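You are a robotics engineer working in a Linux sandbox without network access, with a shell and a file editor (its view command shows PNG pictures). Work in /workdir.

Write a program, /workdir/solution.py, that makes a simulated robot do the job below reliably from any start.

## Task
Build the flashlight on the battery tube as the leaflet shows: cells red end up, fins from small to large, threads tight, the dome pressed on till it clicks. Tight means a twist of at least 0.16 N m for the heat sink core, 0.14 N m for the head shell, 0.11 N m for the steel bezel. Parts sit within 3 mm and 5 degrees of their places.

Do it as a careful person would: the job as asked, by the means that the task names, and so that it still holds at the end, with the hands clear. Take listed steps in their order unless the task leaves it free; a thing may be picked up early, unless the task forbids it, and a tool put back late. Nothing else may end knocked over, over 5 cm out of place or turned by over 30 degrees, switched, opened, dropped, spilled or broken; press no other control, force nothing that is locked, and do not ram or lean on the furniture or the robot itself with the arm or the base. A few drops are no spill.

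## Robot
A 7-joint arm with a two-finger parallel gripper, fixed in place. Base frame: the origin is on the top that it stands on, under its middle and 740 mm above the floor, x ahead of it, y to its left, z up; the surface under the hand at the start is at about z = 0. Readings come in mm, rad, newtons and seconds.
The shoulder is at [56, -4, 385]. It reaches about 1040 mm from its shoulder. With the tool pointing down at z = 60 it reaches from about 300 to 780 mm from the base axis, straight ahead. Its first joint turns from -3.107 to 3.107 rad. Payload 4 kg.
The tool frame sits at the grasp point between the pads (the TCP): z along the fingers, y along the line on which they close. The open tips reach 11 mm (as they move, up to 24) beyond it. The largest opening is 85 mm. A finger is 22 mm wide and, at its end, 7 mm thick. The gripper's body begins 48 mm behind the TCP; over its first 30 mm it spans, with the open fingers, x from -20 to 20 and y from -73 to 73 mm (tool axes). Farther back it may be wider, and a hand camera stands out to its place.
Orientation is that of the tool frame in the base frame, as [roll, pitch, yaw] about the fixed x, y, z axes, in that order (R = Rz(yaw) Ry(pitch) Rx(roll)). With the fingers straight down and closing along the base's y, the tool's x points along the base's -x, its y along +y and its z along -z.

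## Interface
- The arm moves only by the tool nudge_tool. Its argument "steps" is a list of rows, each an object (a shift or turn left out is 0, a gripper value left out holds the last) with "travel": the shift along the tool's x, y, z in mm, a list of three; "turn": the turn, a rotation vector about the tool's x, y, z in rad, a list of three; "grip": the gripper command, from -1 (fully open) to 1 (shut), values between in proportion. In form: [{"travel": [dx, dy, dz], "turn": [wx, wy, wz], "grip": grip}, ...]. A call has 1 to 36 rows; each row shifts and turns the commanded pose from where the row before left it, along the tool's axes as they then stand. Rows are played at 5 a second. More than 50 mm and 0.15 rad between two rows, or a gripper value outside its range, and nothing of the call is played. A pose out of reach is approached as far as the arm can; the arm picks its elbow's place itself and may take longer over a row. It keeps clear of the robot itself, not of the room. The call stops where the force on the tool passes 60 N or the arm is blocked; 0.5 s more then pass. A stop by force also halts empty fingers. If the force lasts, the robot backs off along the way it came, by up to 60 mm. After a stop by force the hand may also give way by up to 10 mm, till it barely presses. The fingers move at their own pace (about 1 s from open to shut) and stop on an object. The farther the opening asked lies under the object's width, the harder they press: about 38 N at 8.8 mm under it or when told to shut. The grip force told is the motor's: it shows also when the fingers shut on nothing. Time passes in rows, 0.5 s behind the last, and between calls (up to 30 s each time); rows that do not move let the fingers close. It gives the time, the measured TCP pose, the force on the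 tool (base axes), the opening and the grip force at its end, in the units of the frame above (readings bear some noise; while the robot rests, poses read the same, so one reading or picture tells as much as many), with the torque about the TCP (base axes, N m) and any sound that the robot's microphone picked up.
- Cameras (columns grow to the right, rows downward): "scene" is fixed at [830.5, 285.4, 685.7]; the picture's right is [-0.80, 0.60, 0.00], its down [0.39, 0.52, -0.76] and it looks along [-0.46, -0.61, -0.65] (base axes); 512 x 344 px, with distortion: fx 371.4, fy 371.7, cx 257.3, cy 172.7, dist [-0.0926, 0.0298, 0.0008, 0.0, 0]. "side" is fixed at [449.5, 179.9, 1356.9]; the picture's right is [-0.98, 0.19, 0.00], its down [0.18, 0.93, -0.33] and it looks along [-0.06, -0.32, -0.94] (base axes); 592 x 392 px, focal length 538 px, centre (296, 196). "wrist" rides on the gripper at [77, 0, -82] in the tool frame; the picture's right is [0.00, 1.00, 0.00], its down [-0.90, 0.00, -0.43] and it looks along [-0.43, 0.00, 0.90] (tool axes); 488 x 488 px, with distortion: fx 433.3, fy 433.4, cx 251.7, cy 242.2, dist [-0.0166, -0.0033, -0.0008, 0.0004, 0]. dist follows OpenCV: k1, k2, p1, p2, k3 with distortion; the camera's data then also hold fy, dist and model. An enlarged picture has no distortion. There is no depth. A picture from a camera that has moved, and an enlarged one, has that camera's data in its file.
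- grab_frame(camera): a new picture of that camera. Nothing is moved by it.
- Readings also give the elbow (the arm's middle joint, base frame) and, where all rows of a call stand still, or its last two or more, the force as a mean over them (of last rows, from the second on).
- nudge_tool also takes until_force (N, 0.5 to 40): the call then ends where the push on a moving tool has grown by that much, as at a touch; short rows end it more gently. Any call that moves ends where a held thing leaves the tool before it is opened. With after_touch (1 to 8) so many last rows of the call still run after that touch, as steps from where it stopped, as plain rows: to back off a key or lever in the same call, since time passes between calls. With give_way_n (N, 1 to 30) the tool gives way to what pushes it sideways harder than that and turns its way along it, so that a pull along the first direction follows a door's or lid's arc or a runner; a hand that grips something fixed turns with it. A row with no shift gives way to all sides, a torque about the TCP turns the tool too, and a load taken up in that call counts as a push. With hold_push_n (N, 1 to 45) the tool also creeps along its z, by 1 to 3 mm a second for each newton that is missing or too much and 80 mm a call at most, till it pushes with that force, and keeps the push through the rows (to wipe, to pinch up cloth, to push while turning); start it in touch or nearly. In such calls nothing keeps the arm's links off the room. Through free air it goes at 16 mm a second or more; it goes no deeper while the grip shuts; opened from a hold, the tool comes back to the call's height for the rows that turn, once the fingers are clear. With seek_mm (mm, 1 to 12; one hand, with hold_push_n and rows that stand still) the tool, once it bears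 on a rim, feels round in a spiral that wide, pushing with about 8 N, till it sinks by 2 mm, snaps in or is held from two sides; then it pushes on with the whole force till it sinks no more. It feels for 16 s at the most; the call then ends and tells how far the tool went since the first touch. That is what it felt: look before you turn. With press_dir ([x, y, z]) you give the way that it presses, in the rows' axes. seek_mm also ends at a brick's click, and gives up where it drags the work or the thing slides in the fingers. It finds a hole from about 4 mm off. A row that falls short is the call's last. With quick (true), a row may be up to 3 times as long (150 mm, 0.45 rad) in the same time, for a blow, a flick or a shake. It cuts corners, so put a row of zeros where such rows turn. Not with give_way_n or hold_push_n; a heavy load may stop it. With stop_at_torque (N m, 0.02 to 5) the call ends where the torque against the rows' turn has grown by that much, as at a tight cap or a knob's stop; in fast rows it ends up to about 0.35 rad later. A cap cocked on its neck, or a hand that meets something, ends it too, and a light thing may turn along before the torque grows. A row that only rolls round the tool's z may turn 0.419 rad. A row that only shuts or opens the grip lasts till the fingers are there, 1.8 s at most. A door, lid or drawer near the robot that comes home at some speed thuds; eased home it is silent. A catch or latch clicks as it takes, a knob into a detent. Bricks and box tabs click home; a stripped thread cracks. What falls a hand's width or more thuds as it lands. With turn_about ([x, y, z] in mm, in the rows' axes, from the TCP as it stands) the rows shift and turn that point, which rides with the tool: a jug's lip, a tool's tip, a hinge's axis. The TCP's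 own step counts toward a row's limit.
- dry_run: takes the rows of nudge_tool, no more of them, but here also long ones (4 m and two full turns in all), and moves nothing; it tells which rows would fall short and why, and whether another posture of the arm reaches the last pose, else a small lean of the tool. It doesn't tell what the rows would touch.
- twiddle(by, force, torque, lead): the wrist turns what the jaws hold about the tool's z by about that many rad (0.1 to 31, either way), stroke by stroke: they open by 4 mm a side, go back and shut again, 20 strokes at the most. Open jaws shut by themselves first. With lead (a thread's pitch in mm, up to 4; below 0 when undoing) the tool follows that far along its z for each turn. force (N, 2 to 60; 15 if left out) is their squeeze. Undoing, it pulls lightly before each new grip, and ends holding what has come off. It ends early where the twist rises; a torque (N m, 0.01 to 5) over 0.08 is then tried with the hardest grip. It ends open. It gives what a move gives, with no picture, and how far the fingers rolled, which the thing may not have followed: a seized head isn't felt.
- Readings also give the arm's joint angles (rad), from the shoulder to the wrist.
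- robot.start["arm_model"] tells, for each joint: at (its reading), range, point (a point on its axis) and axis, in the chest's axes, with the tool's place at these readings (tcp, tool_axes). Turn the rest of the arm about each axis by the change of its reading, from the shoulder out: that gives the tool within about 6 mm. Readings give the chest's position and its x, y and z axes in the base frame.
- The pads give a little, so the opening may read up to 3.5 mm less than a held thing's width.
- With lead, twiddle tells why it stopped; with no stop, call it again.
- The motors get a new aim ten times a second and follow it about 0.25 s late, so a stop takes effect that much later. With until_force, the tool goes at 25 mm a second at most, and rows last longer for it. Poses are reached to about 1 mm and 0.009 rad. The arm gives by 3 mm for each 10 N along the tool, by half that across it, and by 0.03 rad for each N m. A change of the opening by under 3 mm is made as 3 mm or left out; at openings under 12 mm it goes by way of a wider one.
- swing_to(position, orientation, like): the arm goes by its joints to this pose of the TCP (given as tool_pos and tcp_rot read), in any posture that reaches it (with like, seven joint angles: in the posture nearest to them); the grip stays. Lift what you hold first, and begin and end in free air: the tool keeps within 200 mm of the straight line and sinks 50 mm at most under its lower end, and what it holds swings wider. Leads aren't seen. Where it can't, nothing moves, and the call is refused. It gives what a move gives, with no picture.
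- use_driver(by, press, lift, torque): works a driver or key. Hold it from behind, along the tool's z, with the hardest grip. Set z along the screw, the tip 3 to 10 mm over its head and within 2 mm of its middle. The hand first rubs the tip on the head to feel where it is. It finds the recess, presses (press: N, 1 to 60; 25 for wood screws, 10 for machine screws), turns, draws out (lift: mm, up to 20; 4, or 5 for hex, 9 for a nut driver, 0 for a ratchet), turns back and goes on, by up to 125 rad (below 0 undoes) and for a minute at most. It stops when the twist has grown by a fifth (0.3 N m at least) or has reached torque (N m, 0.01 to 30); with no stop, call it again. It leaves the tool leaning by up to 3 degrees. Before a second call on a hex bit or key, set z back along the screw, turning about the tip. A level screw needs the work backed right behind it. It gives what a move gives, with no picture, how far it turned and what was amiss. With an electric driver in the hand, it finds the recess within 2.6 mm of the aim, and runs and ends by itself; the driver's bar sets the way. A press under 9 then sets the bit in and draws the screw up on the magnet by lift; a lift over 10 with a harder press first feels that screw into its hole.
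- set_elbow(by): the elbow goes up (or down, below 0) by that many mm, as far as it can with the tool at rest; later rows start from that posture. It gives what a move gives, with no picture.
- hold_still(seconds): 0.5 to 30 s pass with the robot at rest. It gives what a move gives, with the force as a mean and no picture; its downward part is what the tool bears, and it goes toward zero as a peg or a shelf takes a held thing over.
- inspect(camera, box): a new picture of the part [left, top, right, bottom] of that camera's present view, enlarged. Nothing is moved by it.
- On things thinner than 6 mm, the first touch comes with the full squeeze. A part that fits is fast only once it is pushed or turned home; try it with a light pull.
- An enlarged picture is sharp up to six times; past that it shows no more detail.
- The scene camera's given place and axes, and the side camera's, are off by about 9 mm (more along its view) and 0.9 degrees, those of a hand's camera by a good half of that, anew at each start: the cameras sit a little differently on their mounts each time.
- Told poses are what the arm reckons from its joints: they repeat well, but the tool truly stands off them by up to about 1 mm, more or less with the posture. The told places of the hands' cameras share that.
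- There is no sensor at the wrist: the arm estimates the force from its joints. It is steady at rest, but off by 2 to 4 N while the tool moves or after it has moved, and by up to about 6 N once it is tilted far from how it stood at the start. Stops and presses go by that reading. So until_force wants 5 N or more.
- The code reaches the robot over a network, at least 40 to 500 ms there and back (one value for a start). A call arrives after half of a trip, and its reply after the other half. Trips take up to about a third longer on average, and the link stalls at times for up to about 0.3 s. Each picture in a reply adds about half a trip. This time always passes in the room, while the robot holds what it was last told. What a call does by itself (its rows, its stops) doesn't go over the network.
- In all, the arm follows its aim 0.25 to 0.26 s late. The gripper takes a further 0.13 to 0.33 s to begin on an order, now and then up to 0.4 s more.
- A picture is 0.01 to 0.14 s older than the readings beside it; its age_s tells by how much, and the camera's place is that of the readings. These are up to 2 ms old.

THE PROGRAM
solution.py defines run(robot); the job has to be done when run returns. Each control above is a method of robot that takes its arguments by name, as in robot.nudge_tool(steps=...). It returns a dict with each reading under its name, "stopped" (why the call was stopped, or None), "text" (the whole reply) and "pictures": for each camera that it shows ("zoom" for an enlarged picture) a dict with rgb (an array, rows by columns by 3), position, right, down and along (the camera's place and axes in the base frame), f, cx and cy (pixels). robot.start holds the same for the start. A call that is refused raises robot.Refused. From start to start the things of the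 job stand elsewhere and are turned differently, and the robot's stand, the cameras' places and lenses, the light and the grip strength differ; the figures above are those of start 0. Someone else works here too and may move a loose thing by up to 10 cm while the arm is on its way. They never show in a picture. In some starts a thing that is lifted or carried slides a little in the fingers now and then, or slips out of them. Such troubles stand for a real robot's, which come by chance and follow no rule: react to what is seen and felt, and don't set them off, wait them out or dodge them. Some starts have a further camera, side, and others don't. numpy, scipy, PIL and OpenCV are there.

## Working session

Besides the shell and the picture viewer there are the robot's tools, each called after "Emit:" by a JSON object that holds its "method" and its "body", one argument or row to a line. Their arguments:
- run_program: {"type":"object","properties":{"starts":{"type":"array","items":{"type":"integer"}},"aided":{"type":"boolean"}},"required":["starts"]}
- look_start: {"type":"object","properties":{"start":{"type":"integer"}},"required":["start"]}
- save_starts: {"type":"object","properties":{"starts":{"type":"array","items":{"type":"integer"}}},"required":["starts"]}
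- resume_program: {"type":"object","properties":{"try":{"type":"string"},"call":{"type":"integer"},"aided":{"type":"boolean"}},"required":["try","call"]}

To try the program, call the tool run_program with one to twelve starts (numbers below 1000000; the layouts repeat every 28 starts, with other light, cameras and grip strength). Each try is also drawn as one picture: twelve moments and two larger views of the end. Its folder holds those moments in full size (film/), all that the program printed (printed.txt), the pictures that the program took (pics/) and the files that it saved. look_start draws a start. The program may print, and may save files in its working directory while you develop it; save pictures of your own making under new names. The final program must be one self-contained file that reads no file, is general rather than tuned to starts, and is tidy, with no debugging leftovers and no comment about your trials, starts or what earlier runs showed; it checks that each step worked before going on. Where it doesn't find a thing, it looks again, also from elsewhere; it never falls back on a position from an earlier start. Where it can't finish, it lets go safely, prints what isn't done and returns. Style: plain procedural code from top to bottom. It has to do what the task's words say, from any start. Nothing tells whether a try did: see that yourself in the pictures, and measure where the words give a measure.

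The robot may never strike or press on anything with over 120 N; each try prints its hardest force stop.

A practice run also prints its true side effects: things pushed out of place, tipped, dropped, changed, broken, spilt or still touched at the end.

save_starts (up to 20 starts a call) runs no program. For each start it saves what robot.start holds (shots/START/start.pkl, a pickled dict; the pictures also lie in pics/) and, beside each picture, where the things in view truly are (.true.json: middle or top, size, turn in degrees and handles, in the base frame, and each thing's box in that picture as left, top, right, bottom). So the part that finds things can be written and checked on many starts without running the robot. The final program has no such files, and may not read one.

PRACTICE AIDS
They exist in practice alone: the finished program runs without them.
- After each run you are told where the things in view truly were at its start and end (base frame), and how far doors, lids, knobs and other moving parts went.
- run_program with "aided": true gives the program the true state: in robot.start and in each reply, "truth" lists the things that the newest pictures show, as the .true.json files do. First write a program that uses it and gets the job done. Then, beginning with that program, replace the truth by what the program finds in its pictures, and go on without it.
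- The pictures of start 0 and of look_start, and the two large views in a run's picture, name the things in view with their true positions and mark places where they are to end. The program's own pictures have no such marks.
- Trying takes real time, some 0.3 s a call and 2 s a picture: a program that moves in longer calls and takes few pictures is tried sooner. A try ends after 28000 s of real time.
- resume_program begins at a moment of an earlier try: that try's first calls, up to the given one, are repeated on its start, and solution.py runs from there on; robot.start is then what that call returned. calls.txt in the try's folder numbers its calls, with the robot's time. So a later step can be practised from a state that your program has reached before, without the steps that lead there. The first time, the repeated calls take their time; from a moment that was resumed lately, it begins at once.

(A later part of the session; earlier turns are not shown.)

```bash
cd /workdir; cat src/50_bench* src/52_find*
```

```text
# ---------------------------------------------------------------- the bench and the tube

def find_mats(views):
    """Middle and heading of the work place: along the two blue mats, with its +y toward the robot."""
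    raster = sheet(np.zeros(2), 0, (1100, 1100), 5)
    blue = np.zeros(raster.size[::-1], np.uint8)
    for view in views:
        r, g, b = np.moveaxis(view.rgb.astype(float) + 1, -1, 0)
        blue |= flatten(view, ((b > 1.3 * r) & (g > 1.2 * r) & (b > 60) & (b < 1.5 * g)).astype(np.uint8), raster, MAT_TOP)
    blue = cv2.morphologyEx(blue, cv2.MORPH_CLOSE, np.ones((5, 5)))
    boxes = [cv2.minAreaRect(rim) for rim in cv2.findContours(blue, cv2.RETR_EXTERNAL, cv2.CHAIN_APPROX_SIMPLE)[0]]
    boxes = [box for box in boxes if 100 < min(box[1]) * raster.grain < 330]
    middles = [off_sheet(raster, box[0]) for box in sorted(boxes, key=lambda box: -min(box[1]))]
    for a, b in ((a, b) for i, a in enumerate(middles) for b in middles[:i]):
        if 300 < np.linalg.norm(a - b) < 560:
            along = b - a if a[0] * b[1] > a[1] * b[0] else a - b
            return np.append((a + b) / 2, 0), np.arctan2(along[1], along[0])
    return None


def find_work_place(job):
    """Find the mats with the fixed cameras, or else with a sweep of the wrist camera."""
    views = [as_view(job.robot.start["pictures"]["scene"])]
    place = find_mats(views)
    if place is None:
        heading = np.arctan2(job.pos[1], job.pos[0])
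        spots = [about_z(heading + swing_by) @ [reach, 0, 0] for swing_by in (-0.8, -0.4, 0, 0.4, 0.8) for reach in (400, 650)]
        place = find_mats([look(job) for spot in spots if fly_over(job, spot, 560)])
    if place is None:
        raise RuntimeError("the work place was not found")
    lay_out(job, *place)


def lay_out(job, middle, heading):
    """Set the bench's frame, with the walls, the robot's base and a cautious guess at how high things stand."""
    job.middle, job.heading = middle, heading
    job.ground = sheet(middle, heading, (720, 420), 2)
    along, forward = np.meshgrid(np.linspace(-720, 720, job.ground.size[0]), np.linspace(-420, 420, job.ground.size[1]))
    job.walls = np.float32(999 * ((forward < BACK_WALL) | (along < SIDE_WALL)))
    job.stack = np.zeros_like(job.walls)
    for points in (PEDESTAL, SHOULDER + ring(60, 60, 16), POST + ring(50, 999, 16)):
        raise_to(job, job.walls, points)
    job.skyline = np.maximum(np.clip((-80 - forward) * LEAFLET_SLOPE, 100, 300), job.walls)


def bench_point(job, along, forward, z=0.0):
    return job.middle + about_z(job.heading) @ [along, forward, z]


def find_screws(view, centre, yaws, reach):
    """The base plate near centre: its middle, its yaw and the pixels of the screws that show."""
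    raster = sheet(centre, 0, (reach + 70, reach + 70), 0.4)
    grey = flatten(view, view.rgb.astype(np.float32).mean(-1), raster, SCREWS[0, 2])
    radii = np.hypot(*np.mgrid[-14:15, -14:15]) * raster.grain
    head = np.interp(radii, [0, 1.6, 2.2, 3.7, 4.2, 4.8], [0.1, 0.1, 1, 1, 0.55, 0.7]).astype(np.float32)
    match = np.pad(cv2.matchTemplate(grey, head, cv2.TM_CCOEFF_NORMED), 14)
    loose = np.maximum(cv2.dilate(match, np.ones((9, 9))), 0.3)
    span, best = int(reach / raster.grain), (0, None, None)
    for yaw in yaws:
        cells = on_sheet(raster, centre + SCREWS @ about_z(yaw).T).round().astype(int)
        total = sum(loose[y - span:y + span + 1, x - span:x + span + 1] for x, y in cells)
        _, score, _, place = cv2.minMaxLoc(cv2.GaussianBlur(total, (0, 0), 1.5))
        best = max(best, (score, yaw, cells + place - span), key=lambda entry: entry[0])
    _, yaw, cells = best
    pixels = {}
    for index, (x, y) in enumerate(cells):
        _, score, _, place = cv2.minMaxLoc(match[y - 6:y + 7, x - 6:x + 7])
        x, y = x - 6 + place[0], y - 6 + place[1]
        if score > 0.6:
            fine = [(c - a) / (2 * (2 * b - a - c) + 1e-6) for a, b, c in (match[y, x - 1:x + 2], match[y - 1:y + 2, x])]
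            pixels[index] = project(view, np.append(off_sheet(raster, np.add((x, y), np.clip(fine, -1, 1))), SCREWS[0, 2]))
    return np.append(off_sheet(raster, cells.mean(0)), 0), yaw, pixels


def find_plate(job):
    for along, forward in ((0, 58), (0, 20), (-70, 70), (70, 70), (0, 130), (0, -40)):
        spot = bench_point(job, along, forward)
        if fly_over(job, spot, 430):
            view = look(job, spot, 290)
            centre, yaw, pixels = find_screws(view, spot, job.heading + np.arange(-1.57, 1.57, 0.03), 80)
            if len(pixels) == 4 or len(pixels) == 3 and forward != 58:
                return centre, yaw, view, pixels
    raise RuntimeError("the battery tube was not found")


def calibrate(job):
    """Find the tube and the error of the camera's mount together, from the plate's screws.

    The hand rolls at two heights over the tube and looks once from either side. The arm stands a little
    off its readings in each posture, so each has an offset of its own, counted from the lowest one.
    """
    centre, yaw, view, pixels = find_plate(job)
    sightings, offsets = [(4, view, pixels)], np.zeros(12)
    outward = about_z(np.arctan2(centre[1], centre[0] - SHOULDER[0]) + np.pi)
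    stations = ([(1, (0, 0, 280), spin) for spin in (2.2, 0.75, -0.75, -2.2)]
                + [(0, (0, 0, 128), spin) for spin in (-2.2, -0.75, 0.75, 2.2)]
                + [(2, (0, 120, 260), 1.2), (3, (0, -120, 260), 0.6)])

    def misses(x):
        screws = SCREWS @ about_z(x[8]).T + [x[6], x[7], 0]
        errors = [x[:6] / [30, 30, 30, 0.1, 0.1, 0.1], x[9:] * 0.6]
        for posture, view, pixels in sightings:
            view.eye, view.axes = remount(view.told, x)
            view.eye = view.eye + np.r_[0, 0, 0, x[9:]].reshape(-1, 3)[posture] - shared
            errors += [project(view, screws[index]) - pixel for index, pixel in pixels.items()]
        return np.concatenate(errors)

    for twist in (0, 0.4, -0.4):
        for posture, place, spin in stations:
            if travel(job, centre + outward @ place, outward @ about_z(spin + twist) @ DOWNWARD):
                view = look(job, centre + 10 * UP, 165)
                pixels = find_screws(view, centre, yaw + np.arange(-0.045, 0.05, 0.015), 16)[2]
                if len(pixels) >= 2:
                    sightings.append((posture, view, pixels))
        shared = eye_offset(job)
        fit = least_squares(misses, np.r_[job.mount_error, centre[:2], yaw, offsets], x_scale="jac", loss="soft_l1")
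        fit = least_squares(misses, fit.x, x_scale="jac", loss="cauchy", f_scale=0.6)
        job.mount_error, centre, yaw, offsets = fit.x[:6], np.append(fit.x[6:8], 0), fit.x[8], fit.x[9:]
        trace("calibrate", fit.x, len(sightings), len(fit.fun), np.median(np.abs(fit.fun[18:])), np.abs(fit.fun[18:]).max())
        if len(sightings) >= 8 and np.median(np.abs(fit.fun[18:])) < 0.8:
            job.tube, job.plate_yaw = centre, yaw
            return
    raise RuntimeError("the camera could not be calibrated on the base plate")


def find_pockets(job):
    """The middles of the three cell pockets, from the gold pads at the bottom of the tube."""
    floor = job.tube + POCKET_FLOOR * UP
    for distance in (300, 360, 420):
        if fly_over(job, floor, distance):
            view = look(job, floor, 70)
            pads = np.concatenate([ring(r, 0, 120) for r in (9, 11.5, 14)])
            column, row = np.clip(project(view, floor + pads).round().astype(int), 0, len(view.rgb) - 1).T
            gold = np.clip(view.rgb[row, column] @ np.array([1, 0, -1]) - 20, 0, 30) / 30
            wave = np.mean(gold * np.exp(3j * np.arctan2(pads[:, 1], pads[:, 0])))
            trace("pockets", abs(wave), np.angle(wave) / 3, job.plate_yaw)
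            if abs(wave) > 0.1:
                return [floor + about_z((np.angle(wave) + 2 * np.pi * k) / 3) @ [POCKET_RADIUS, 0, 0] for k in range(3)]
    raise RuntimeError("the cell pockets were not seen")


def colour_cast(views):
    """How the camera tints the wood of the bench."""
    red, green, blue = np.log(np.concatenate([view.rgb[:300:4, ::4].reshape(-1, 3) for view in views]) + 6.0).T
    chroma = np.stack([red - green, blue - green], 1)[green > 4.6]
    return np.median(chroma[chroma[:, 0] - chroma[:, 1] > 0.17], 0) - np.mean(PAINTS["wood"], 0)[:2]


def survey_spots(job):
    """The middles of overlapping pictures of the whole work place."""
    steps = range(-360, 361, 180)
    return [bench_point(job, along, 170) for along in steps] + [bench_point(job, -along, -70) for along in steps]


def survey(job, spots, distance):
    return [look(job) for spot in spots if fly_over(job, spot, distance)]


# ---------------------------------------------------------------- finding the parts

def overhead(view, size=520):
    """The picture as if the camera had looked straight down, at 0.8 pixels to the mm on the bench."""
    if "overhead" not in view.maps:
        axes, focal = np.diag([1.0, -1.0, -1.0]), 0.8 * view.eye[2]
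        middle = 0.8 * (ray_to_level(view, np.array(view.rgb.shape[:2]) * [0.5, 0.45], 0) - view.eye) @ axes
        lens = np.array([[focal, 0, size / 2 - middle[0]], [0, focal, size / 2 - middle[1]], [0, 0, 1]])
        warp = view.lens @ view.axes.T @ axes @ np.linalg.inv(lens)
        flags = cv2.INTER_LINEAR | cv2.WARP_INVERSE_MAP
        view.maps["overhead"] = SimpleNamespace(
            rgb=cv2.warpPerspective(view.rgb, warp, (size, size), flags=flags, borderMode=cv2.BORDER_REFLECT),
            valid=cv2.warpPerspective(1 - finger_mask(view), warp, (size, size), flags=flags),
            eye=view.eye, axes=axes, lens=lens, balance=view.balance, maps={})
    return view.maps["overhead"]


def lowest_point(shape, pose):
    return pose[0][2] + (np.maximum(shape.corners[:, 1], 0) * pose[1][2] - shape.corners[:, 0] * np.hypot(*pose[1][:2])).min()


def middle_of(shape, pose):
    return pose[0] + pose[1] * shape.height / 2


def resting(shape, axis, level):
    """The pose of a part that has this axis, its middle over the origin and its lowest point at this level."""
    origin = -axis * shape.height / 2
    return origin + UP * (level - lowest_point(shape, (origin, axis))), axis


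def settled(job, item, pose, views, finest):
    """A nearly upright pose made to stand exactly on the bench, a mat or the part's stand, if the pictures agree."""
    best = fit_pose(item.shape, pose, views, [1, 1, 0, 0, 0, 0], finest=finest)
    bar, floors = 0.85 * best.edges, floor_under(job, pose[0] + ring(item.shape.radius + 8, 0, 16)).round()
    for level in {0 if floors.min() == 0 else MAT_TOP, MAT_TOP if floors.max() else 0, STANDS.get(item.name, -99)}:
        if pose[1][2] > 0.98 and -5 < pose[0][2] - level < 3.5:
            fit = fit_pose(item.shape, (middle_of(item.shape, pose) * [1, 1, 0] + level * UP, UP), views, [2, 2, 0, 0, 0, 0], finest=finest)
            if fit.edges > bar:
                best, bar = fit, fit.edges
    return best.pose


def likely_places(shape, poses, view, count):
    """The best matches in one picture for a part that rests as in one of these poses: (merit, pose)."""
    flat, half = overhead(view), 46
    step, band = (1, 5) if abs(poses[0][1][2]) > 0.7 else (2, 30)
    field = edge_map(flat, 1.1 * step)
    layers = {paint: cv2.GaussianBlur(paint_map(flat, paint), (0, 0), step) for paint in set(shape.paints)}
    layers = {name: (image * flat.valid)[::step, ::step] for name, image in dict(layers, x=field[..., 0], y=field[..., 1]).items()}
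    probe = SimpleNamespace(rgb=np.zeros((2 * half + 1,) * 2), eye=view.eye * UP, axes=flat.axes, lens=flat.lens.copy(), tool=None)
    probe.lens[:2, 2] = half

    def matched(layer, places, weights):
        kernel = np.zeros((2 * half // step + 1,) * 2, np.float32)
        np.add.at(kernel, tuple((project(probe, places) / step).round().astype(int).T[::-1]), weights)
        return cv2.filter2D(layers[layer], -1, kernel, borderType=cv2.BORDER_CONSTANT)

    for pose in poses:
        points, tangents = contour(probe, shape, pose, ())
        faces = pose[0] + shape.faces @ frame_of(pose[1]).T
        level = np.percentile(points[:, 2], 60, method="nearest")
        near = np.abs(points[:, 2] - level) < band
        seen = in_sight(probe, faces, [(shape, pose)]) & (np.abs(faces[:, 2] - level) < 2 * band)
        normal = 2 * np.arctan2(tangents[near, 0], tangents[near, 1])
        edges = (matched("x", points[near], np.cos(normal)) + matched("y", points[near], np.sin(normal))) / near.sum()
        patches = {paint: faces[seen & (shape.paints == paint)] for paint in sorted(set(shape.paints[seen]))}
        paints = [matched(paint, patch, 1 / len(patch)) for paint, patch in patches.items()]
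        merit = (0.2 + edges) * (0.25 + np.mean(paints or [edges], 0))
        rows, columns = np.nonzero((merit == cv2.dilate(merit, np.ones((15 // step,) * 2))) & (merit > 0.11))
        for i in np.argsort(-merit[rows, columns])[:count]:
            spot = ray_to_level(flat, (columns[i] * step, rows[i] * step), level)
            yield merit[rows[i], columns[i]], (pose[0] + spot * [1, 1, 0], pose[1])


def views_of(views, point, count=4):
    """The pictures that show a point best."""
    showing = [view for view in views if in_sight(view, point + ring(10, 0, 4), ()).all()]
    return sorted(showing, key=lambda view: np.linalg.norm(view.eye - point))[:count]


def bare_around(view, shape, pose):
    """How much of a narrow band round the part shows the bare bench or a mat."""
    outline = cv2.convexHull(project(view, hull_points(shape, pose)).astype(np.float32))[:, 0]
    spokes = outline - outline.mean(0)
    band = outline + spokes / np.linalg.norm(spokes, axis=1, keepdims=True) * 4 * pixels_per_mm(view, pose[0])
    return bareness(view, tuple(np.clip(band, 0, len(view.rgb) - 1).round().astype(int).T[::-1])).mean()


def resting_axes(shape, lowest=-1.0):
    """The axes in which a part can rest, in one group for each face of its hull."""
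    hull = cv2.convexHull(np.float32(np.vstack([shape.corners, shape.corners * [-1, 1]])), clockwise=False)[:, 0]
    slopes = [0.0]
    for side in sorted(np.roll(hull, -1, 0) - hull, key=lambda side: -np.linalg.norm(side)):
        slope = abs(np.arctan2(side[1], side[0]))
        if np.linalg.norm(side) > 3.5 and np.cos(slope) >= lowest and min(abs(slope - other) for other in slopes) > 0.4:
            slopes.append(slope)
    return [[about_z(heading) @ about_y(slope) @ UP for heading in np.arange(16) * np.pi / 8] if np.sin(slope) > 0.3
            else [UP * np.sign(np.cos(slope))] for slope in slopes]


def fallen_axes(name):
    return resting_axes(SHAPES[name], -0.2 if name in REVERSIBLE else -1)


def in_holder(name, pose):
    """An upright cell may stand in a holder."""
    return name == "cell" and abs(pose[1][2]) > 0.7


def candidates(job, name, shape, poses, views, count, allowed):
    """Fitted guesses for a kind of part that rests as in one of these poses, with their merits."""
    guesses = [guess for view in views for guess in likely_places(shape, poses, view, 2 * count)]
    tried, found = [], []
    for _, pose in sorted(guesses, key=lambda guess: -guess[0]):
        middle = middle_of(shape, pose)
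        if any(np.linalg.norm(middle - other) < 12 and axis @ pose[1] > 0.7 for other, axis in tried) or not allowed(shape, pose):
            continue
        showing = views_of(views, middle)
        if not showing:
            continue
        tried.append((middle, pose[1]))
        rise, lean = (5, 0.15) if len(showing) > 1 else (1.5, 0.03)
        fit = fit_pose(shape, pose, showing, [3, 3, rise, lean, lean, 0.15], finest=0.9)
        bare = 0.45 if in_holder(name, pose) else np.mean([bare_around(view, shape, fit.pose) for view in showing])
        astray = min(abs(lowest_point(shape, fit.pose) - level) for level in (2, STANDS.get(name, 2)))
        merit = fit.edges * min(0.15 + fit.paint, 0.8) * min(0.35 + bare, 0.9) * np.interp(astray, [7, 25], [1, 0.4])
        found.append(new_item(name, shape, fit.pose, showing, merit))
        if len(tried) >= count:
            break
    return found


def new_item(name, shape, pose, views=(), merit=1.0):
    return SimpleNamespace(name=name, shape=shape, pose=pose, views=list(views), merit=merit)


def take_stock(job, views):
    """Find the parts in the pictures and list them; the most telling kinds come first."""
    def allowed(shape, pose):
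        return height_over(job, job.bulk, middle_of(shape, pose)) >= 0 and not crowded(shape, pose, job.loose + job.built)

    wanted = list(ORDER)
    for group in SEARCH_ORDER:
        found = []
        for name in group:
            shape = SHAPES["lens on stand" if name == "lens" else name]
            for axes in resting_axes(shape, -0.5)[:2 if name in ("cell", "core") else 1]:
                poses = [resting(shape, axis, STANDS.get(name, 3)) for axis in axes]
                found += candidates(job, name, shape, poses, views, ORDER.count(name) + 4 + len(axes) // 4, allowed)
        for item in sorted(found, key=lambda item: -item.merit):
            if item.name in wanted and item.merit > 0.11 and not crowded(item.shape, item.pose, job.loose):
                wanted.remove(item.name)
                item.pose, item.shape = settled(job, item, item.pose, item.views, 0.9), SHAPES[item.name]
                job.loose.append(item)
                if not in_holder(item.name, item.pose):
                    raise_to(job, job.clutter, hull_points(item.shape, item.pose), 8, erase=True)
    job.unseen = wanted
    forget_maps(views)


def crowded(shape, pose, others):
    """Whether a part in this pose would run into one of the others."""
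    spine = pose[0] + np.outer([0.2, 0.5, 0.8], pose[1] * shape.height)
    for other in others:
        line = other.pose[0] + np.outer([0.2, 0.5, 0.8], other.pose[1] * other.shape.height)
        if np.linalg.norm((spine[:, None] - line)[..., :2], axis=-1).min() < 0.55 * (shape.radius + other.shape.radius):
            return True
    return False


def strays(job, name, views):
    """Guesses, best first, for a part that may lie anyhow; the known things and the emptied stands are left out."""
    def allowed(shape, pose):
        middle = middle_of(shape, pose)
        taken = [middle_of(item.shape, item.pose) for item in job.loose]
        if shape is SHAPES["lens"]:
            taken += [points.mean(0) for points in job.stands]
        return (height_over(job, job.floor, middle) > -25 and not stack_near(job, middle, 28)
                and all(np.linalg.norm((middle - other)[:2]) > 12 for other in taken))

    kinds = [(SHAPES[name], axes, 5) for axes in fallen_axes(name)]
    if name in STANDS:
        kinds.append((SHAPES["lens on stand" if name == "lens" else name], [UP], STANDS[name]))
    found = [item for shape, axes, level in kinds
             for item in candidates(job, name, shape, [resting(shape, axis, level) for axis in axes], views, 6 + len(axes) // 4, allowed)]
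    found += newcomers(job, name, views)
    forget_maps(views)
    for item in found:
        middle = middle_of(item.shape, item.pose)
        cluttered = height_over(job, job.clutter, middle * [1, 1, 0] + ring(item.shape.radius - 2, 1, 16)) < 0
        leads = sum(np.linalg.norm(middle - lead) < 25 for lead in job.leads)
        item.merit *= 0.5 ** leads * (1 - 0.6 * cluttered.mean() * (name not in job.unseen))
    return sorted(found, key=lambda item: -item.merit)


def newcomers(job, name, views):
    """Guesses at the places that were bare and now show something unknown."""
    shape, images = SHAPES[name], [1 - bareness(view) ** 3 for view in views]
    for view, image in zip(views, images):
        for item in job.loose + job.built:
            cv2.fillConvexPoly(image, cv2.convexHull(project(view, hull_points(item.shape, item.pose)).round().astype(np.int32)), 0)
    hits, seen = votes(job, views, images, 10)
    bare = widened(job, np.maximum(known_heights(job), job.clutter), 6) <= MAT_TOP
    fresh = cv2.morphologyEx(np.uint8(bare & (hits > 0.6 * seen + 0.1)), cv2.MORPH_OPEN, np.ones((3, 3)))
    _, _, stats, cells = cv2.connectedComponentsWithStats(cv2.morphologyEx(fresh, cv2.MORPH_CLOSE, np.ones((7, 7))))
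    shares = stats[:, cv2.CC_STAT_AREA] * job.ground.grain ** 2 / (2 * shape.radius * max(shape.height, shape.radius))
    spots = [(share, np.append(off_sheet(job.ground, cell), 0)) for share, cell in zip(shares, cells) if 0.2 < share < 3]
    return [new_item(name, shape, (spot + floor_under(job, spot) * UP, UP), merit=min(0.1 + 0.4 * share, 0.3)) for share, spot in spots]


def recognised(job, name, fit):
    """Whether a fit shows the part, and has not caught on a stand or on a part that is already built in."""
    shape, (least_paint, least_sum) = SHAPES[name], LEAST_MATCH[name]
    middle = middle_of(shape, fit.pose)
    if stack_near(job, middle, 25):
        buried = middle[2] < job.seat[2] + min(shape.height / 2, shape.radius) - 6
    else:
        buried = lowest_point(shape, fit.pose) < min(floor_under(job, middle + ring(shape.radius + 8, 0, 16)).min(), MAT_TOP) - 7
    twin = any(item.name == name and np.linalg.norm(middle - middle_of(shape, item.pose)) < 6 for item in job.built)
    return fit.edges > 0.48 and fit.paint > least_paint and fit.edges + fit.paint / 2 > least_sum and not buried and not twin


def stack_near(job, place, reach):
    """The built parts as solids, if they stand within reach of a place."""
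    return [(item.shape, item.pose) for item in job.built] if np.linalg.norm((place - job.tube)[:2]) < reach else []


def solids_round(job, item):
    """The known things that may hide some of a loose part."""
    near = [other for other in job.loose if other is not item and np.linalg.norm(other.pose[0] - item.pose[0]) < 90]
    return stack_near(job, item.pose[0], 90) + [(other.shape, other.pose) for other in near]


def examine(job, item):
    """Find out from two sides how a part lies; False if it is not there."""
    shape, middle = SHAPES[item.name], middle_of(item.shape, item.pose)
    floor = floor_under(job, middle) if item.shape is shape else STANDS[item.name]
    item.shape, solids = shape, solids_round(job, item)
    views = [look(job, middle, 2 * np.hypot(shape.radius, shape.height / 2) + 45)
             for along in (-55, 55) if fly_over(job, middle + about_z(job.heading) @ [along, 0, 0], 250)]

    def merit(fit):
        height = lowest_point(shape, fit.pose) - floor
        return fit.edges + fit.paint / 2 - np.interp(height, [-20, -8, 0, 8], [0.6, 0.1, 0, 0.1])

    guesses = [(middle - axis * shape.height / 2, axis) for axis in (item.pose[1], -item.pose[1])]
    level = max(lowest_point(shape, item.pose), floor)
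    for axis in (axis for axes in fallen_axes(item.name) for axis in axes):
        guesses += [(resting(shape, axis, z)[0] + middle * [1, 1, 0], axis) for z in {floor, level if level > floor + 8 else floor}]
    fits = [fit_pose(shape, guess, views, [5, 5, 5, 0.25, 0.25, 0.25], finest=1.0) for guess in guesses]
    fit = max((fit_pose(shape, fit.pose, views, [2, 2, 2, 0.1, 0.1, 0.1], solids=solids, finest=0.3)
               for fit in sorted(fits, key=merit)[-6:]), key=lambda fit: merit(fit) + recognised(job, item.name, fit))
    origin, axis = fit.pose
    if item.name in REVERSIBLE and axis[2] < 0:
        origin, axis = origin + axis * shape.height, -axis
    trace("examine", item.name, round(item.merit, 2), middle.round(), "->", middle_of(shape, fit.pose).round(), axis, round(fit.edges, 2), round(fit.paint, 2))
    item.pose, item.views = settled(job, item, (origin, axis), views, 0.3) if axis[2] > 0.98 else (origin, axis), views
    forget_maps(views)
    return recognised(job, item.name, fit)


def search(job, name, near):
    """Find a part that is not where it was: round that place, then all over the bench, then at its rims and under the robot's base."""
    trace("search", name, near)
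    rims = [bench_point(job, *spot) for spot in ((-520, -180), (-520, 60), (0, 330), (270, 330), (560, 170), (560, -70))]
    rounds = [(survey_spots(job), 470, 0.08), ([np.array([x, y, 0]) for x, y in ((110, 60), (110, -40), (100, -120), (0, -130))], 280, 0.1),
              (rims, 450, 0.1), ([spot + about_z(job.heading) @ [90, 60, 0] for spot in survey_spots(job)], 400, 0.05)]
    if near is not None:
        rounds.insert(0, ([near * [1, 1, 0] + about_z(job.heading) @ [along, 0, 0] for along in (-50, 50)], 430, 0.17))
    refuted = []
    for spots, distance, bar in rounds:
        items = [item for item in strays(job, name, survey(job, spots, distance)) if item.merit > bar]
        if len(refuted) == 0 and near is not None and stack_near(job, near, 100):
            top = max(item.pose[0][2] + item.shape.height for item in job.built)
            items.insert(len([item for item in items if item.merit > 0.25]), new_item(name, SHAPES[name], (job.tube + top * UP, UP)))
        allowance = len(refuted) + 4
        for item in items:
            middle = middle_of(item.shape, item.pose)
            if len(refuted) < allowance and all(np.linalg.norm(middle - other) > 15 for other in refuted):
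                if examine(job, item):
                    job.loose.append(item)
                    job.leads.append(middle_of(item.shape, item.pose))
                    update_skyline(job)
                    return
                refuted.append(middle)
    raise RuntimeError(f"the {name} was not found")
```

```bash
cd /workdir; cat src/60_grasp*
```

```text
# ---------------------------------------------------------------- taking hold of a part

def on_stand(item):
    return item.pose[0][2] == STANDS.get(item.name)


def grip_for(item):
    """The gasket's wall cannot be pinched while the peg of its stand fills it, nor the board's coil from below."""
    highest = item.pose[0][2] + item.shape.radius * np.hypot(*item.pose[1][:2])
    if item.name == "gasket" and item.pose[0][2] > 9.5 and highest < 15.5:
        return "gasket on stand"
    return "board rim" if item.name == "board" and item.pose[1][2] < 0 else item.name


def grasp_pose(item, grasp):
    """The tool pose that has the part's axis between the pads, pitched against the fingers.

    Steep pitches take the part from its side, and on a stand the tips can reach below it. The soft gasket is taken by its wall.
    """
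    width, height, _ = GRIPS[grasp.grip]
    origin, axis = item.pose
    hinge = unit(np.cross(UP, axis)) if abs(axis[2]) < 0.9999 else about_z(np.arctan2(origin[1], origin[0])) @ [0, 1, 0]
    rot = np.column_stack([np.cross(hinge, axis), hinge, axis]) @ about_z(grasp.yaw) @ DOWNWARD @ about_y(grasp.pitch) @ about_z(grasp.roll)
    if grasp.side is None:
        anchor = np.array([np.clip(-30 * np.sin(grasp.pitch), -7, 7), wall_offset(grasp.grip), tip_reach(width)])
        drop, (radii, heights) = (11 - abs(anchor[0])) * abs(np.sin(grasp.pitch)), item.shape.corners.T
        if abs(grasp.pitch) > 2:
            height = min(heights[radii > item.shape.radius - 1.2].max() + 4, item.shape.height - 3) - drop
        elif on_stand(item) and item.name != "gasket" and (item.name in SLIDERS or abs(grasp.pitch) > SLANTS[item.name]):
            anchor[0], height = anchor[0] / 2, -1.5
        else:
            height += drop
    else:
        share, sink = grasp.side
        anchor = np.array([0, 0, tip_reach(width) - (sink - 11 * abs(np.cos(grasp.pitch))) / abs(np.sin(grasp.pitch))])
        height = share * item.shape.height
    return origin + height * axis - rot @ anchor, rot


def wall_offset(grip):
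    return SHAPES[grip].radius - GRIPS[grip][0] / 2 if grip == "gasket" else 0


def way_out(rot):
    """The steepest direction in which the open fingers come away from a part."""
    return unit(UP - rot[:, 1] * rot[2, 1])


def hindrance(job, maps, points):
    """A cost for how deep and how closely these points come to the things on the bench."""
    return sum(weight * np.clip(0.5 - height_over(job, heights, points).min(), 0, 12) for weight, heights in maps)


def hindrance_maps(job, without=None):
    known = known_heights(job, without)
    return [(3.0, known), (0.5, widened(job, known, 4)), (0.1, widened(job, known, 10)),
            (0.3, job.clutter), (0.05, widened(job, job.clutter, 10)), (0.05, widened(job, 3 * job.clutter, 4))]


def strain(joints):
    """A cost for a wrist that is wound up or bent to the side."""
    return 0.1 * abs(joints[6]) + 3 * max(abs(joints[4]) - 1.1, 0)


def grasp_styles(item):
    """The ways to take a part, as (cost, grip, pitch, roll, side); side is the share of its length and the tips' depth past its axis.

    The last ways serve only to turn a part over or to get it out of a tight place.
    """
    grip, tall = grip_for(item), item.shape.height > 20
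    styles = [(abs(pitch) * (12 if item.name == "gasket" else 3) + 2 * (abs(pitch) > SLANTS[item.name]), grip, pitch, 0, None)
              for pitch in np.radians([0, 7, -7, 14, -14, 22, -22, 32, -32, 45, -45])]
    shares = (0.6, 0.45, 0.8) + (0.25,) * (item.name == "cell") if tall else (0.4, 0.1, -0.2)
    deep = min(GRIPS[grip][0] / 2 - 2.5, 14.5)
    for pitch in np.radians([58, 68, 78, 88, 115, -65, -90, -112, -118, -125, -135] if item.pose[1][2] < 0.9 or tall else []):
        cost = 3 * pitch + 2 if 0 < pitch < 1.6 else 13 + 12 * max(-pitch - 1.95, 0)
        styles += [(cost + 3 * abs(share - shares[0]) + 3 * (sink < deep and pitch > -1.9), grip, pitch, 0, (share, sink))
                   for share in shares for sink in (deep, 11 * abs(np.cos(pitch)) + 2) if 11 * abs(np.cos(pitch)) < sink <= deep]
    if item.pose[1][2] < -0.5:
        styles += [(21, grip, pitch, 0, None) for pitch in np.radians([180, 165, -165, 150, -150])]
    if grip + " ends" in GRIPS:
        styles += [(13, grip + " ends", np.pi / 2, roll, (0.5, 4)) for roll in (np.pi / 2, -np.pi / 2)]
    return styles


def hits_stack(job, points):
    return height_over(job, job.stack, points)[points[:, 2] > 10].min() < -2


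def misses_at(job, item):
    return sum(np.linalg.norm(pos - middle_of(item.shape, item.pose)) < 45 for pos, _ in job.misses)


def plan_grasp(job, item):
    """The best grasp of a part, straight from above wherever that can be done; None if there is none."""
    maps, misses, grasps = hindrance_maps(job, item), misses_at(job, item), []
    for cost, grip, pitch, roll, side in grasp_styles(item):
        for play in (18, 8):
            width = GRIPS[grip][0]
            opening = min(width + play, WIDE_OPEN)
            hand = np.vstack([finger_points(opening), finger_points(width), hand_points(opening)])
            for yaw in np.arange(24) * np.pi / 12:
                grasp = SimpleNamespace(grip=grip, yaw=yaw, pitch=pitch, roll=roll, side=side, opening=opening)
                pos, rot = grasp_pose(item, grasp)
                if rot[2, 2] > -0.36 or abs(rot[2, 1]) > 0.6:
                    continue
                joints, points = [joints_for(pos + rise * way_out(rot), rot, 0.08) for rise in (0, HOVER)], pos + hand @ rot.T
                if joints[0] is None or joints[1] is None or hits_stack(job, points):
                    continue
                tried = sum(np.linalg.norm(pos - other) < 8 and abs(rot[:, 1] @ closing) > 0.95 for other, closing in job.misses)
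                grasp.trouble = hindrance(job, maps, points) + 2.5 * tried ** 2
                lean = 3 * abs(rot[2, 1]) + (2 + 4 * misses + grasp.trouble) * (1 + rot[2, 2])
                grasp.cost = cost + grasp.trouble + lean + max(map(strain, joints)) + 0.6 * (play < 18)
                grasps.append(grasp)
    return min(grasps, key=lambda grasp: grasp.cost, default=None)


def drag_clear(job, item):
    """Slide a part over the bare bench into the open, with the shut fingertips on its top; False if the hand has no room."""
    maps, hull = hindrance_maps(job, item), hull_points(item.shape, item.pose)
    heights, hand = np.maximum(known_heights(job, item), job.clutter), np.vstack([finger_points(0), hand_points(0)])
    around = middle_of(item.shape, item.pose) * [1, 1, 0] + ring(item.shape.radius + 20, hull[:, 2].min(), 32)

    def blocked(points):
        return (height_over(job, heights, points) < -2.5).mean()

    step = min(ring(45, 0, 16), key=lambda step: blocked(around + step) + sum(3 * blocked(hull + share * step) for share in (0.2, 0.5, 1))
               + 0.3 * sum(unit(step) @ unit(other) > 0.6 for other in job.drags))
    job.drags.append(step)
    options = []
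    for point in hull[hull[:, 2] > hull[:, 2].max() - 1.5]:
        for rot in (about_z(yaw) @ DOWNWARD for yaw in np.arange(12) * np.pi / 6):
            pos = point + tip_reach(0) * UP
            joints = [joints_for(pos + offset, rot, 0.08) for offset in (step, 30 * UP)]
            points = np.vstack([pos + share * step + hand @ rot.T for share in (0, 0.5, 1)])
            if joints[0] is not None and joints[1] is not None and not hits_stack(job, points):
                options.append((hindrance(job, maps, points) + strain(joints[0]) + point @ step / 2000, pos, rot))
    if not options:
        return False
    _, pos, rot = min(options, key=lambda option: option[0])
    if not travel(job, pos + 30 * UP, rot, 0):
        return False
    if lower(job, [4] * 5 + [1.5] * 10, force=6) and job.pos[2] < pos[2] + 5:
        follow(job, between(job.aim, (job.aim[0] + step, rot), 6), hold_push_n=8)
        lose_aim(job)
        item.pose = (item.pose[0] + step, item.pose[1])
    trace("dragged", item.name, step, job.pos - pos)
    job.misses.clear()
    shift(job, HOVER * UP, 20)
    return True


def look_at(job, shape, pose):
    return look(job, middle_of(shape, pose), 2 * np.hypot(shape.radius, shape.height / 2) + 30)


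def measure(job, item):
    """Measure a loose part from close by; False if it is no longer there."""
    view = look_at(job, item.shape, item.pose)
    for spread in ([3, 3, 1, 0.04, 0.04, 0.04], [4, 4, 4, 0.2, 0.2, 0.2]):
        fit = fit_pose(item.shape, item.pose, [view], spread, solids=solids_round(job, item), finest=0.3)
        moved = np.linalg.norm(middle_of(item.shape, fit.pose) - middle_of(item.shape, item.pose))
        trace("measure", item.name, round(fit.edges, 2), round(fit.paint, 2), round(moved, 1))
        if recognised(job, item.name, fit) and moved < 10:
            if item.views and moved < 4:
                fit = fit_pose(item.shape, fit.pose, [view] + item.views, [1, 1, 1.5, 0.05, 0.05, 0.05], finest=0.3)
                forget_maps(item.views)
            item.pose = settled(job, item, fit.pose, [view], 0.2)
            return True
    return False


def held_pose(job):
    origin, axis = job.held.in_hand
    return job.pos + job.rot @ origin, job.rot @ axis


def lower(job, lengths, direction=-UP, force=7):
    """Feel forward by rows of these lengths; gives why the move was stopped, if it was."""
    poses = [(job.aim[0] + direction * length, job.aim[1]) for length in np.cumsum(lengths)]
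    return follow(job, poses, until_force=force)["stopped"]


def let_go(job):
    """Open the jaws a little and draw them off the part."""
    set_jaws(job, min(job.opening + 12, WIDE_OPEN))
    job.held = None
    shift(job, HOVER * way_out(job.rot), 20)


def close_on(job, item, grasp):
    """From over a measured part, go down round it and shut the jaws; False if that fails."""
    grasp.yaw = min(np.arange(72) * np.pi / 36,
                    key=lambda yaw: np.abs(grasp_pose(item, SimpleNamespace(**dict(vars(grasp), yaw=yaw)))[1] - job.aim[1]).sum())
    pos, rot = grasp_pose(item, grasp)
    out, (width, _, squeeze) = way_out(rot), GRIPS[grasp.grip]
    follow(job, between(job.aim, (pos + (HOVER - 15) * out, rot)))
    touched = lower(job, [5] * 6 + [3] * 4, -out, 8)
    miss = pos - job.pos
    if not touched and not lower(job, [np.linalg.norm(miss) / 3] * 3, unit(miss), 8):
        set_jaws(job, width - squeeze)
        trace("closed", job.opening, width, job.pos - pos)
        if -min(4.5 if grasp.grip == "gasket" else 3, squeeze - 0.5) < job.opening - width < 2.5:
            return True
        set_jaws(job, grasp.opening)
    trace("missed", touched, job.pos - pos)
    shift(job, HOVER * out, 20)
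    return False


def pick_up(job, item):
    """Try once to take a loose part and lift it; False if it is no longer where it was thought to be."""
    grasp = plan_grasp(job, item)
    hemmed_in = grasp is None or grasp.trouble > 13 and not job.drags or misses_at(job, item) > 2
    slides = lowest_point(item.shape, item.pose) < 3.5 and not in_holder(item.name, item.pose)
    if hemmed_in and slides and drag_clear(job, item) or grasp is None:
        return False
    pos, rot = grasp_pose(item, grasp)
    job.misses.append((pos, rot[:, 1]))
    if not travel(job, pos + HOVER * way_out(rot), rot, grasp.opening):
        return True
    planned, grip = item.pose, grip_for(item)
    if not measure(job, item):
        return False
    trace("grasp", item.name, item.pose, np.round([grasp.cost, grasp.yaw, grasp.pitch, grasp.opening], 2), grasp.side)
    changed = angle_between(planned[1], item.pose[1]) > 0.15 or np.linalg.norm(planned[0] - item.pose[0]) > 7
    if changed or grip_for(item) != grip or not close_on(job, item, grasp):
        return True
    job.misses, job.drags, job.leads = [], [], []
    note_stand(job, item)
    if grasp.grip == "gasket on stand":
        unseat(job, item)
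        return True
    origin, axis = job.rot.T @ (item.pose[0] - job.pos), job.rot.T @ item.pose[1]
    item.in_hand = (origin, axis) if grasp.roll else (np.array([origin[0], wall_offset(grasp.grip), origin[2]]), unit(axis * [1, 0, 1]))
    if stack_near(job, item.pose[0], 30) and lower(job, [1] * 5 + [3] * 5, UP, 6):
        trace("stuck on the stack")
        let_go(job)
        return True
    item.views, item.gripped, job.held = [], job.opening, item
    strike_off(job, item)
    update_skyline(job)
    lift(job)
    return True


def lift(job):
    """Lift the held part gently, and draw it out from under the robot's base plate where that overhangs it."""
    hull = hull_points(job.held.shape, held_pose(job))
    ahead, behind = (PEDESTAL.max(0) + 8 - hull.min(0))[:2], (PEDESTAL.min(0) - 8 - hull.max(0))[:2]
    steps = [rise * UP for rise in (2, 5, 10, 16, 24, 36, 50)]
    if ahead.min() > 0 > behind.max():
        aside = min([*np.eye(2, 3) * ahead[:, None], *np.eye(2, 3) * behind[:, None]], key=np.linalg.norm)
        steps = [step for step in steps if step[2] < max(PEDESTAL_GAP - hull[:, 2].max(), 3)]
        steps += [steps[-1] + aside * share for share in (0.3, 0.6, 1)] + [aside + rise * UP for rise in (45, 80, 110)]
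    follow(job, [(job.aim[0] + step, job.aim[1]) for step in steps])


def strike_off(job, item):
    job.loose = [other for other in job.loose if other is not item]


def note_stand(job, item):
    """The stand that a part leaves behind is in the way from now on."""
    if on_stand(item):
        job.stands += [item.pose[0] + ring(item.shape.radius - 2, 0, 16), item.pose[0] + ring(item.shape.corners[:, 0].min() or 5, 5.3, 16)]


def unseat(job, item):
    """Shift the gasket onto the peg of its stand, where its wall can be pinched.

    Held across, it gives way and slides out at once, so it is flicked up and pushed along by one finger.
    """
    maps, (start, rot) = hindrance_maps(job, item), job.aim
    points = np.vstack([finger_points(job.opening + 12), hand_points(job.opening)]) @ rot.T + start + 13 * UP
    way = min((rot[:, 1] * side for side in (1, -1)), key=lambda way: hindrance(job, maps, points + 22 * way))
    stopped = follow(job, [(start + rise * UP + push * way, rot) for rise, push in ((15, 0), (14, 8), (13, 22))])["stopped"]
    trace("whisked", job.pos - start, job.opening, stopped)
    item.pose = (item.pose[0] + 3 * UP + (job.pos - start) * [1, 1, 0], unit(UP + 0.2 * way))
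    item.views = []
    let_go(job)


def still_holding(job):
    return job.opening > job.held.gripped - 2.5


def check_hold(job):
    """Measure how the part sits in the fingers; False if it is not seen there."""
    item = job.held
    view = look_at(job, item.shape, held_pose(job))
    pos, rot = view.tool
    expected, best = (pos + rot @ item.in_hand[0], rot @ item.in_hand[1]), (0, None)
    for spread in ([1, 0.3, 0.6, 0.01, 0.03, 0], [3, 0.5, 3, 0.03, 0.2, 0], [6, 1, 6, 0.06, 0.5, 0]):
        fit = fit_pose(item.shape, expected, [view], spread, rot)
        merit = fit.edges - 0.02 * np.linalg.norm(middle_of(item.shape, fit.pose) - middle_of(item.shape, expected))
        trace("in hand", item.name, rot.T @ (fit.pose[0] - pos) - item.in_hand[0], rot.T @ fit.pose[1], round(fit.edges, 2), round(fit.paint, 2))
        if merit > best[0] + 0.04:
            best = (merit, fit.pose)
        if best[0] > 0.66:
            break
    if best[0] > 0.4:
        item.in_hand = (rot.T @ (best[1][0] - pos), rot.T @ best[1][1])
    return best[0] > 0.4


def placing_lean(job):
    """The hand's rotation that brings the held part as near upright as the bench leaves room for; if it cannot stand, it stays level."""
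    axis = job.held.in_hand[1]
    hull, hand = hull_points(job.held.shape, job.held.in_hand), hand_points(job.opening)
    righting = Rotation.from_matrix(frame_of(-axis).T).as_rotvec()
    least = 1 - 0.17 / max(slant(job), 0.17) if job.held.name == "cell" else 0
    for share in np.linspace(1, least, 61) if abs(axis[1]) < 0.7 else []:
        rot = DOWNWARD @ turned(righting * share)
        if (hand @ rot[2]).min() > (hull @ rot[2]).min() + 3:
            return rot if rot[2] @ axis > -0.15 else DOWNWARD
    return DOWNWARD


def tipping_pull(job, rot):
    """The level move that tips a part onto its underside as the jaws open, if it can only be set down on its rim."""
    axis = rot @ job.held.in_hand[1]
    return -45 * unit(axis * [1, 1, 0]) if slant(job) > 1.9 and -0.15 < axis[2] < 0.9 else np.zeros(3)


def placing_pose(job, place, yaw):
    """The tool pose that sets the held part down on this place."""
    origin, axis = job.held.in_hand
    rot = about_z(yaw) @ placing_lean(job)
    return resting(job.held.shape, rot @ axis, 0)[0] + place - rot @ origin, rot


def slant(job):
    """The angle between the held part and the fingers."""
    return angle_between(job.held.in_hand[1], -UP)


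def plan_placing(job, places):
    """The best of these places for the held part, and the hand's yaw there; None if none is in reach."""
    maps = hindrance_maps(job)
    points = np.vstack([finger_points(job.opening + 12, 8), hand_points(job.opening + 12)])
    options = []
    for yaw in np.arange(24) * np.pi / 12:
        offset, rot = placing_pose(job, np.zeros(3), yaw)
        swept = np.vstack([points @ rot.T, points @ rot.T + tipping_pull(job, rot)])
        for extra, place in places:
            pos = place + offset
            joints = [joints_for(pos + rise * UP, rot, 0.1) for rise in (0, HOVER + 20)]
            if joints[0] is not None and joints[1] is not None:
                cost = extra + hindrance(job, maps, pos + swept) + 0.1 * np.abs(joints[0] - job.joints).sum() + max(map(strain, joints))
                options.append((cost, place, yaw))
    return min(options, key=lambda option: option[0])[1:] if options else None


def free_places(job, spots, radius):
    """Those spots that are level and empty and that the hand reaches from straight above, each with a cost."""
    heights, places = np.maximum(known_heights(job), job.clutter), []
    discs = [np.vstack([ring(r, 0, 32) for r in np.arange(reach, 0, -8)]) for reach in (radius, radius + 30)]
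    for spot in spots:
        near, wide = (-height_over(job, heights, spot + disc) for disc in discs)
        rot = about_z(np.arctan2(spot[1], spot[0]) + np.pi) @ DOWNWARD
        if np.ptp(near) == 0 and near[0] <= MAT_TOP and all(joints_for(spot + z * UP, rot, 0.1) is not None for z in (20, 100)):
            places.append((0.02 * np.ptp(wide) + abs(np.linalg.norm(spot) - 480) / 200, spot + near[0] * UP))
    return sorted(places, key=lambda entry: entry[0])[:40]


def stand_up(job):
    """Stand the held part on a free place, so that it can be taken afresh from straight above."""
    item = job.held
    spots = [bench_point(job, along, forward) for along in range(-300, 361, 30) for forward in range(-60, 241, 30)]
    places = free_places(job, spots, 45) or free_places(job, spots, 32)
    while True:
        plan = plan_placing(job, places)
        if plan is None:
            raise RuntimeError(f"there is no free place for the {item.name}")
        place, yaw = plan
        arrived = travel(job, *placing_pose(job, place + 25 * UP, yaw))
        if not still_holding(job):
            return
        if arrived:
            break
        places = [entry for entry in places if np.linalg.norm(entry[1] - place) > 70]
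    check_hold(job)
    follow(job, between(job.aim, placing_pose(job, place + 12 * UP, yaw), 10, 0.06), until_force=8)
    lower(job, [2] * 4 + [1] * 12, force=6)
    (origin, axis), pull = held_pose(job), tipping_pull(job, job.rot)
    trace("stood", item.name, held_pose(job), place)
    if pull.any():
        follow(job, between(job.aim, (job.aim[0] + pull, job.aim[1]), 15), min(job.opening + 12, WIDE_OPEN))
    axis = UP if axis[2] > 0.9 or pull.any() else axis
    item.pose = ((origin + 0.55 * pull) * [1, 1, 0] + resting(item.shape, axis, place[2])[0] * UP, axis)
    let_go(job)
    job.loose.append(item)
    update_skyline(job)


def fetch(job, name, near):
    """Get a part of this kind into the fingers, pointing along them; near is where one went missing."""
    for _ in range(40):
        items = [item for item in job.loose if item.name == name]
        if job.held and not still_holding(job):
            job.held, near = None, job.pos
            set_jaws(job, WIDE_OPEN)
        elif job.held and slant(job) < SLANTS[name]:
            return
        elif job.held:
            stand_up(job)
        elif not items or near is not None:
            search(job, name, near)
            near = None
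        else:
            item = max(items, key=lambda item: item.pose[0][2] - 20 * misses_at(job, item) + 40 * item.pose[1][2])
            if not pick_up(job, item):
                strike_off(job, item)
                near = middle_of(item.shape, item.pose)
    raise RuntimeError(f"the {name} could not be picked up")
```

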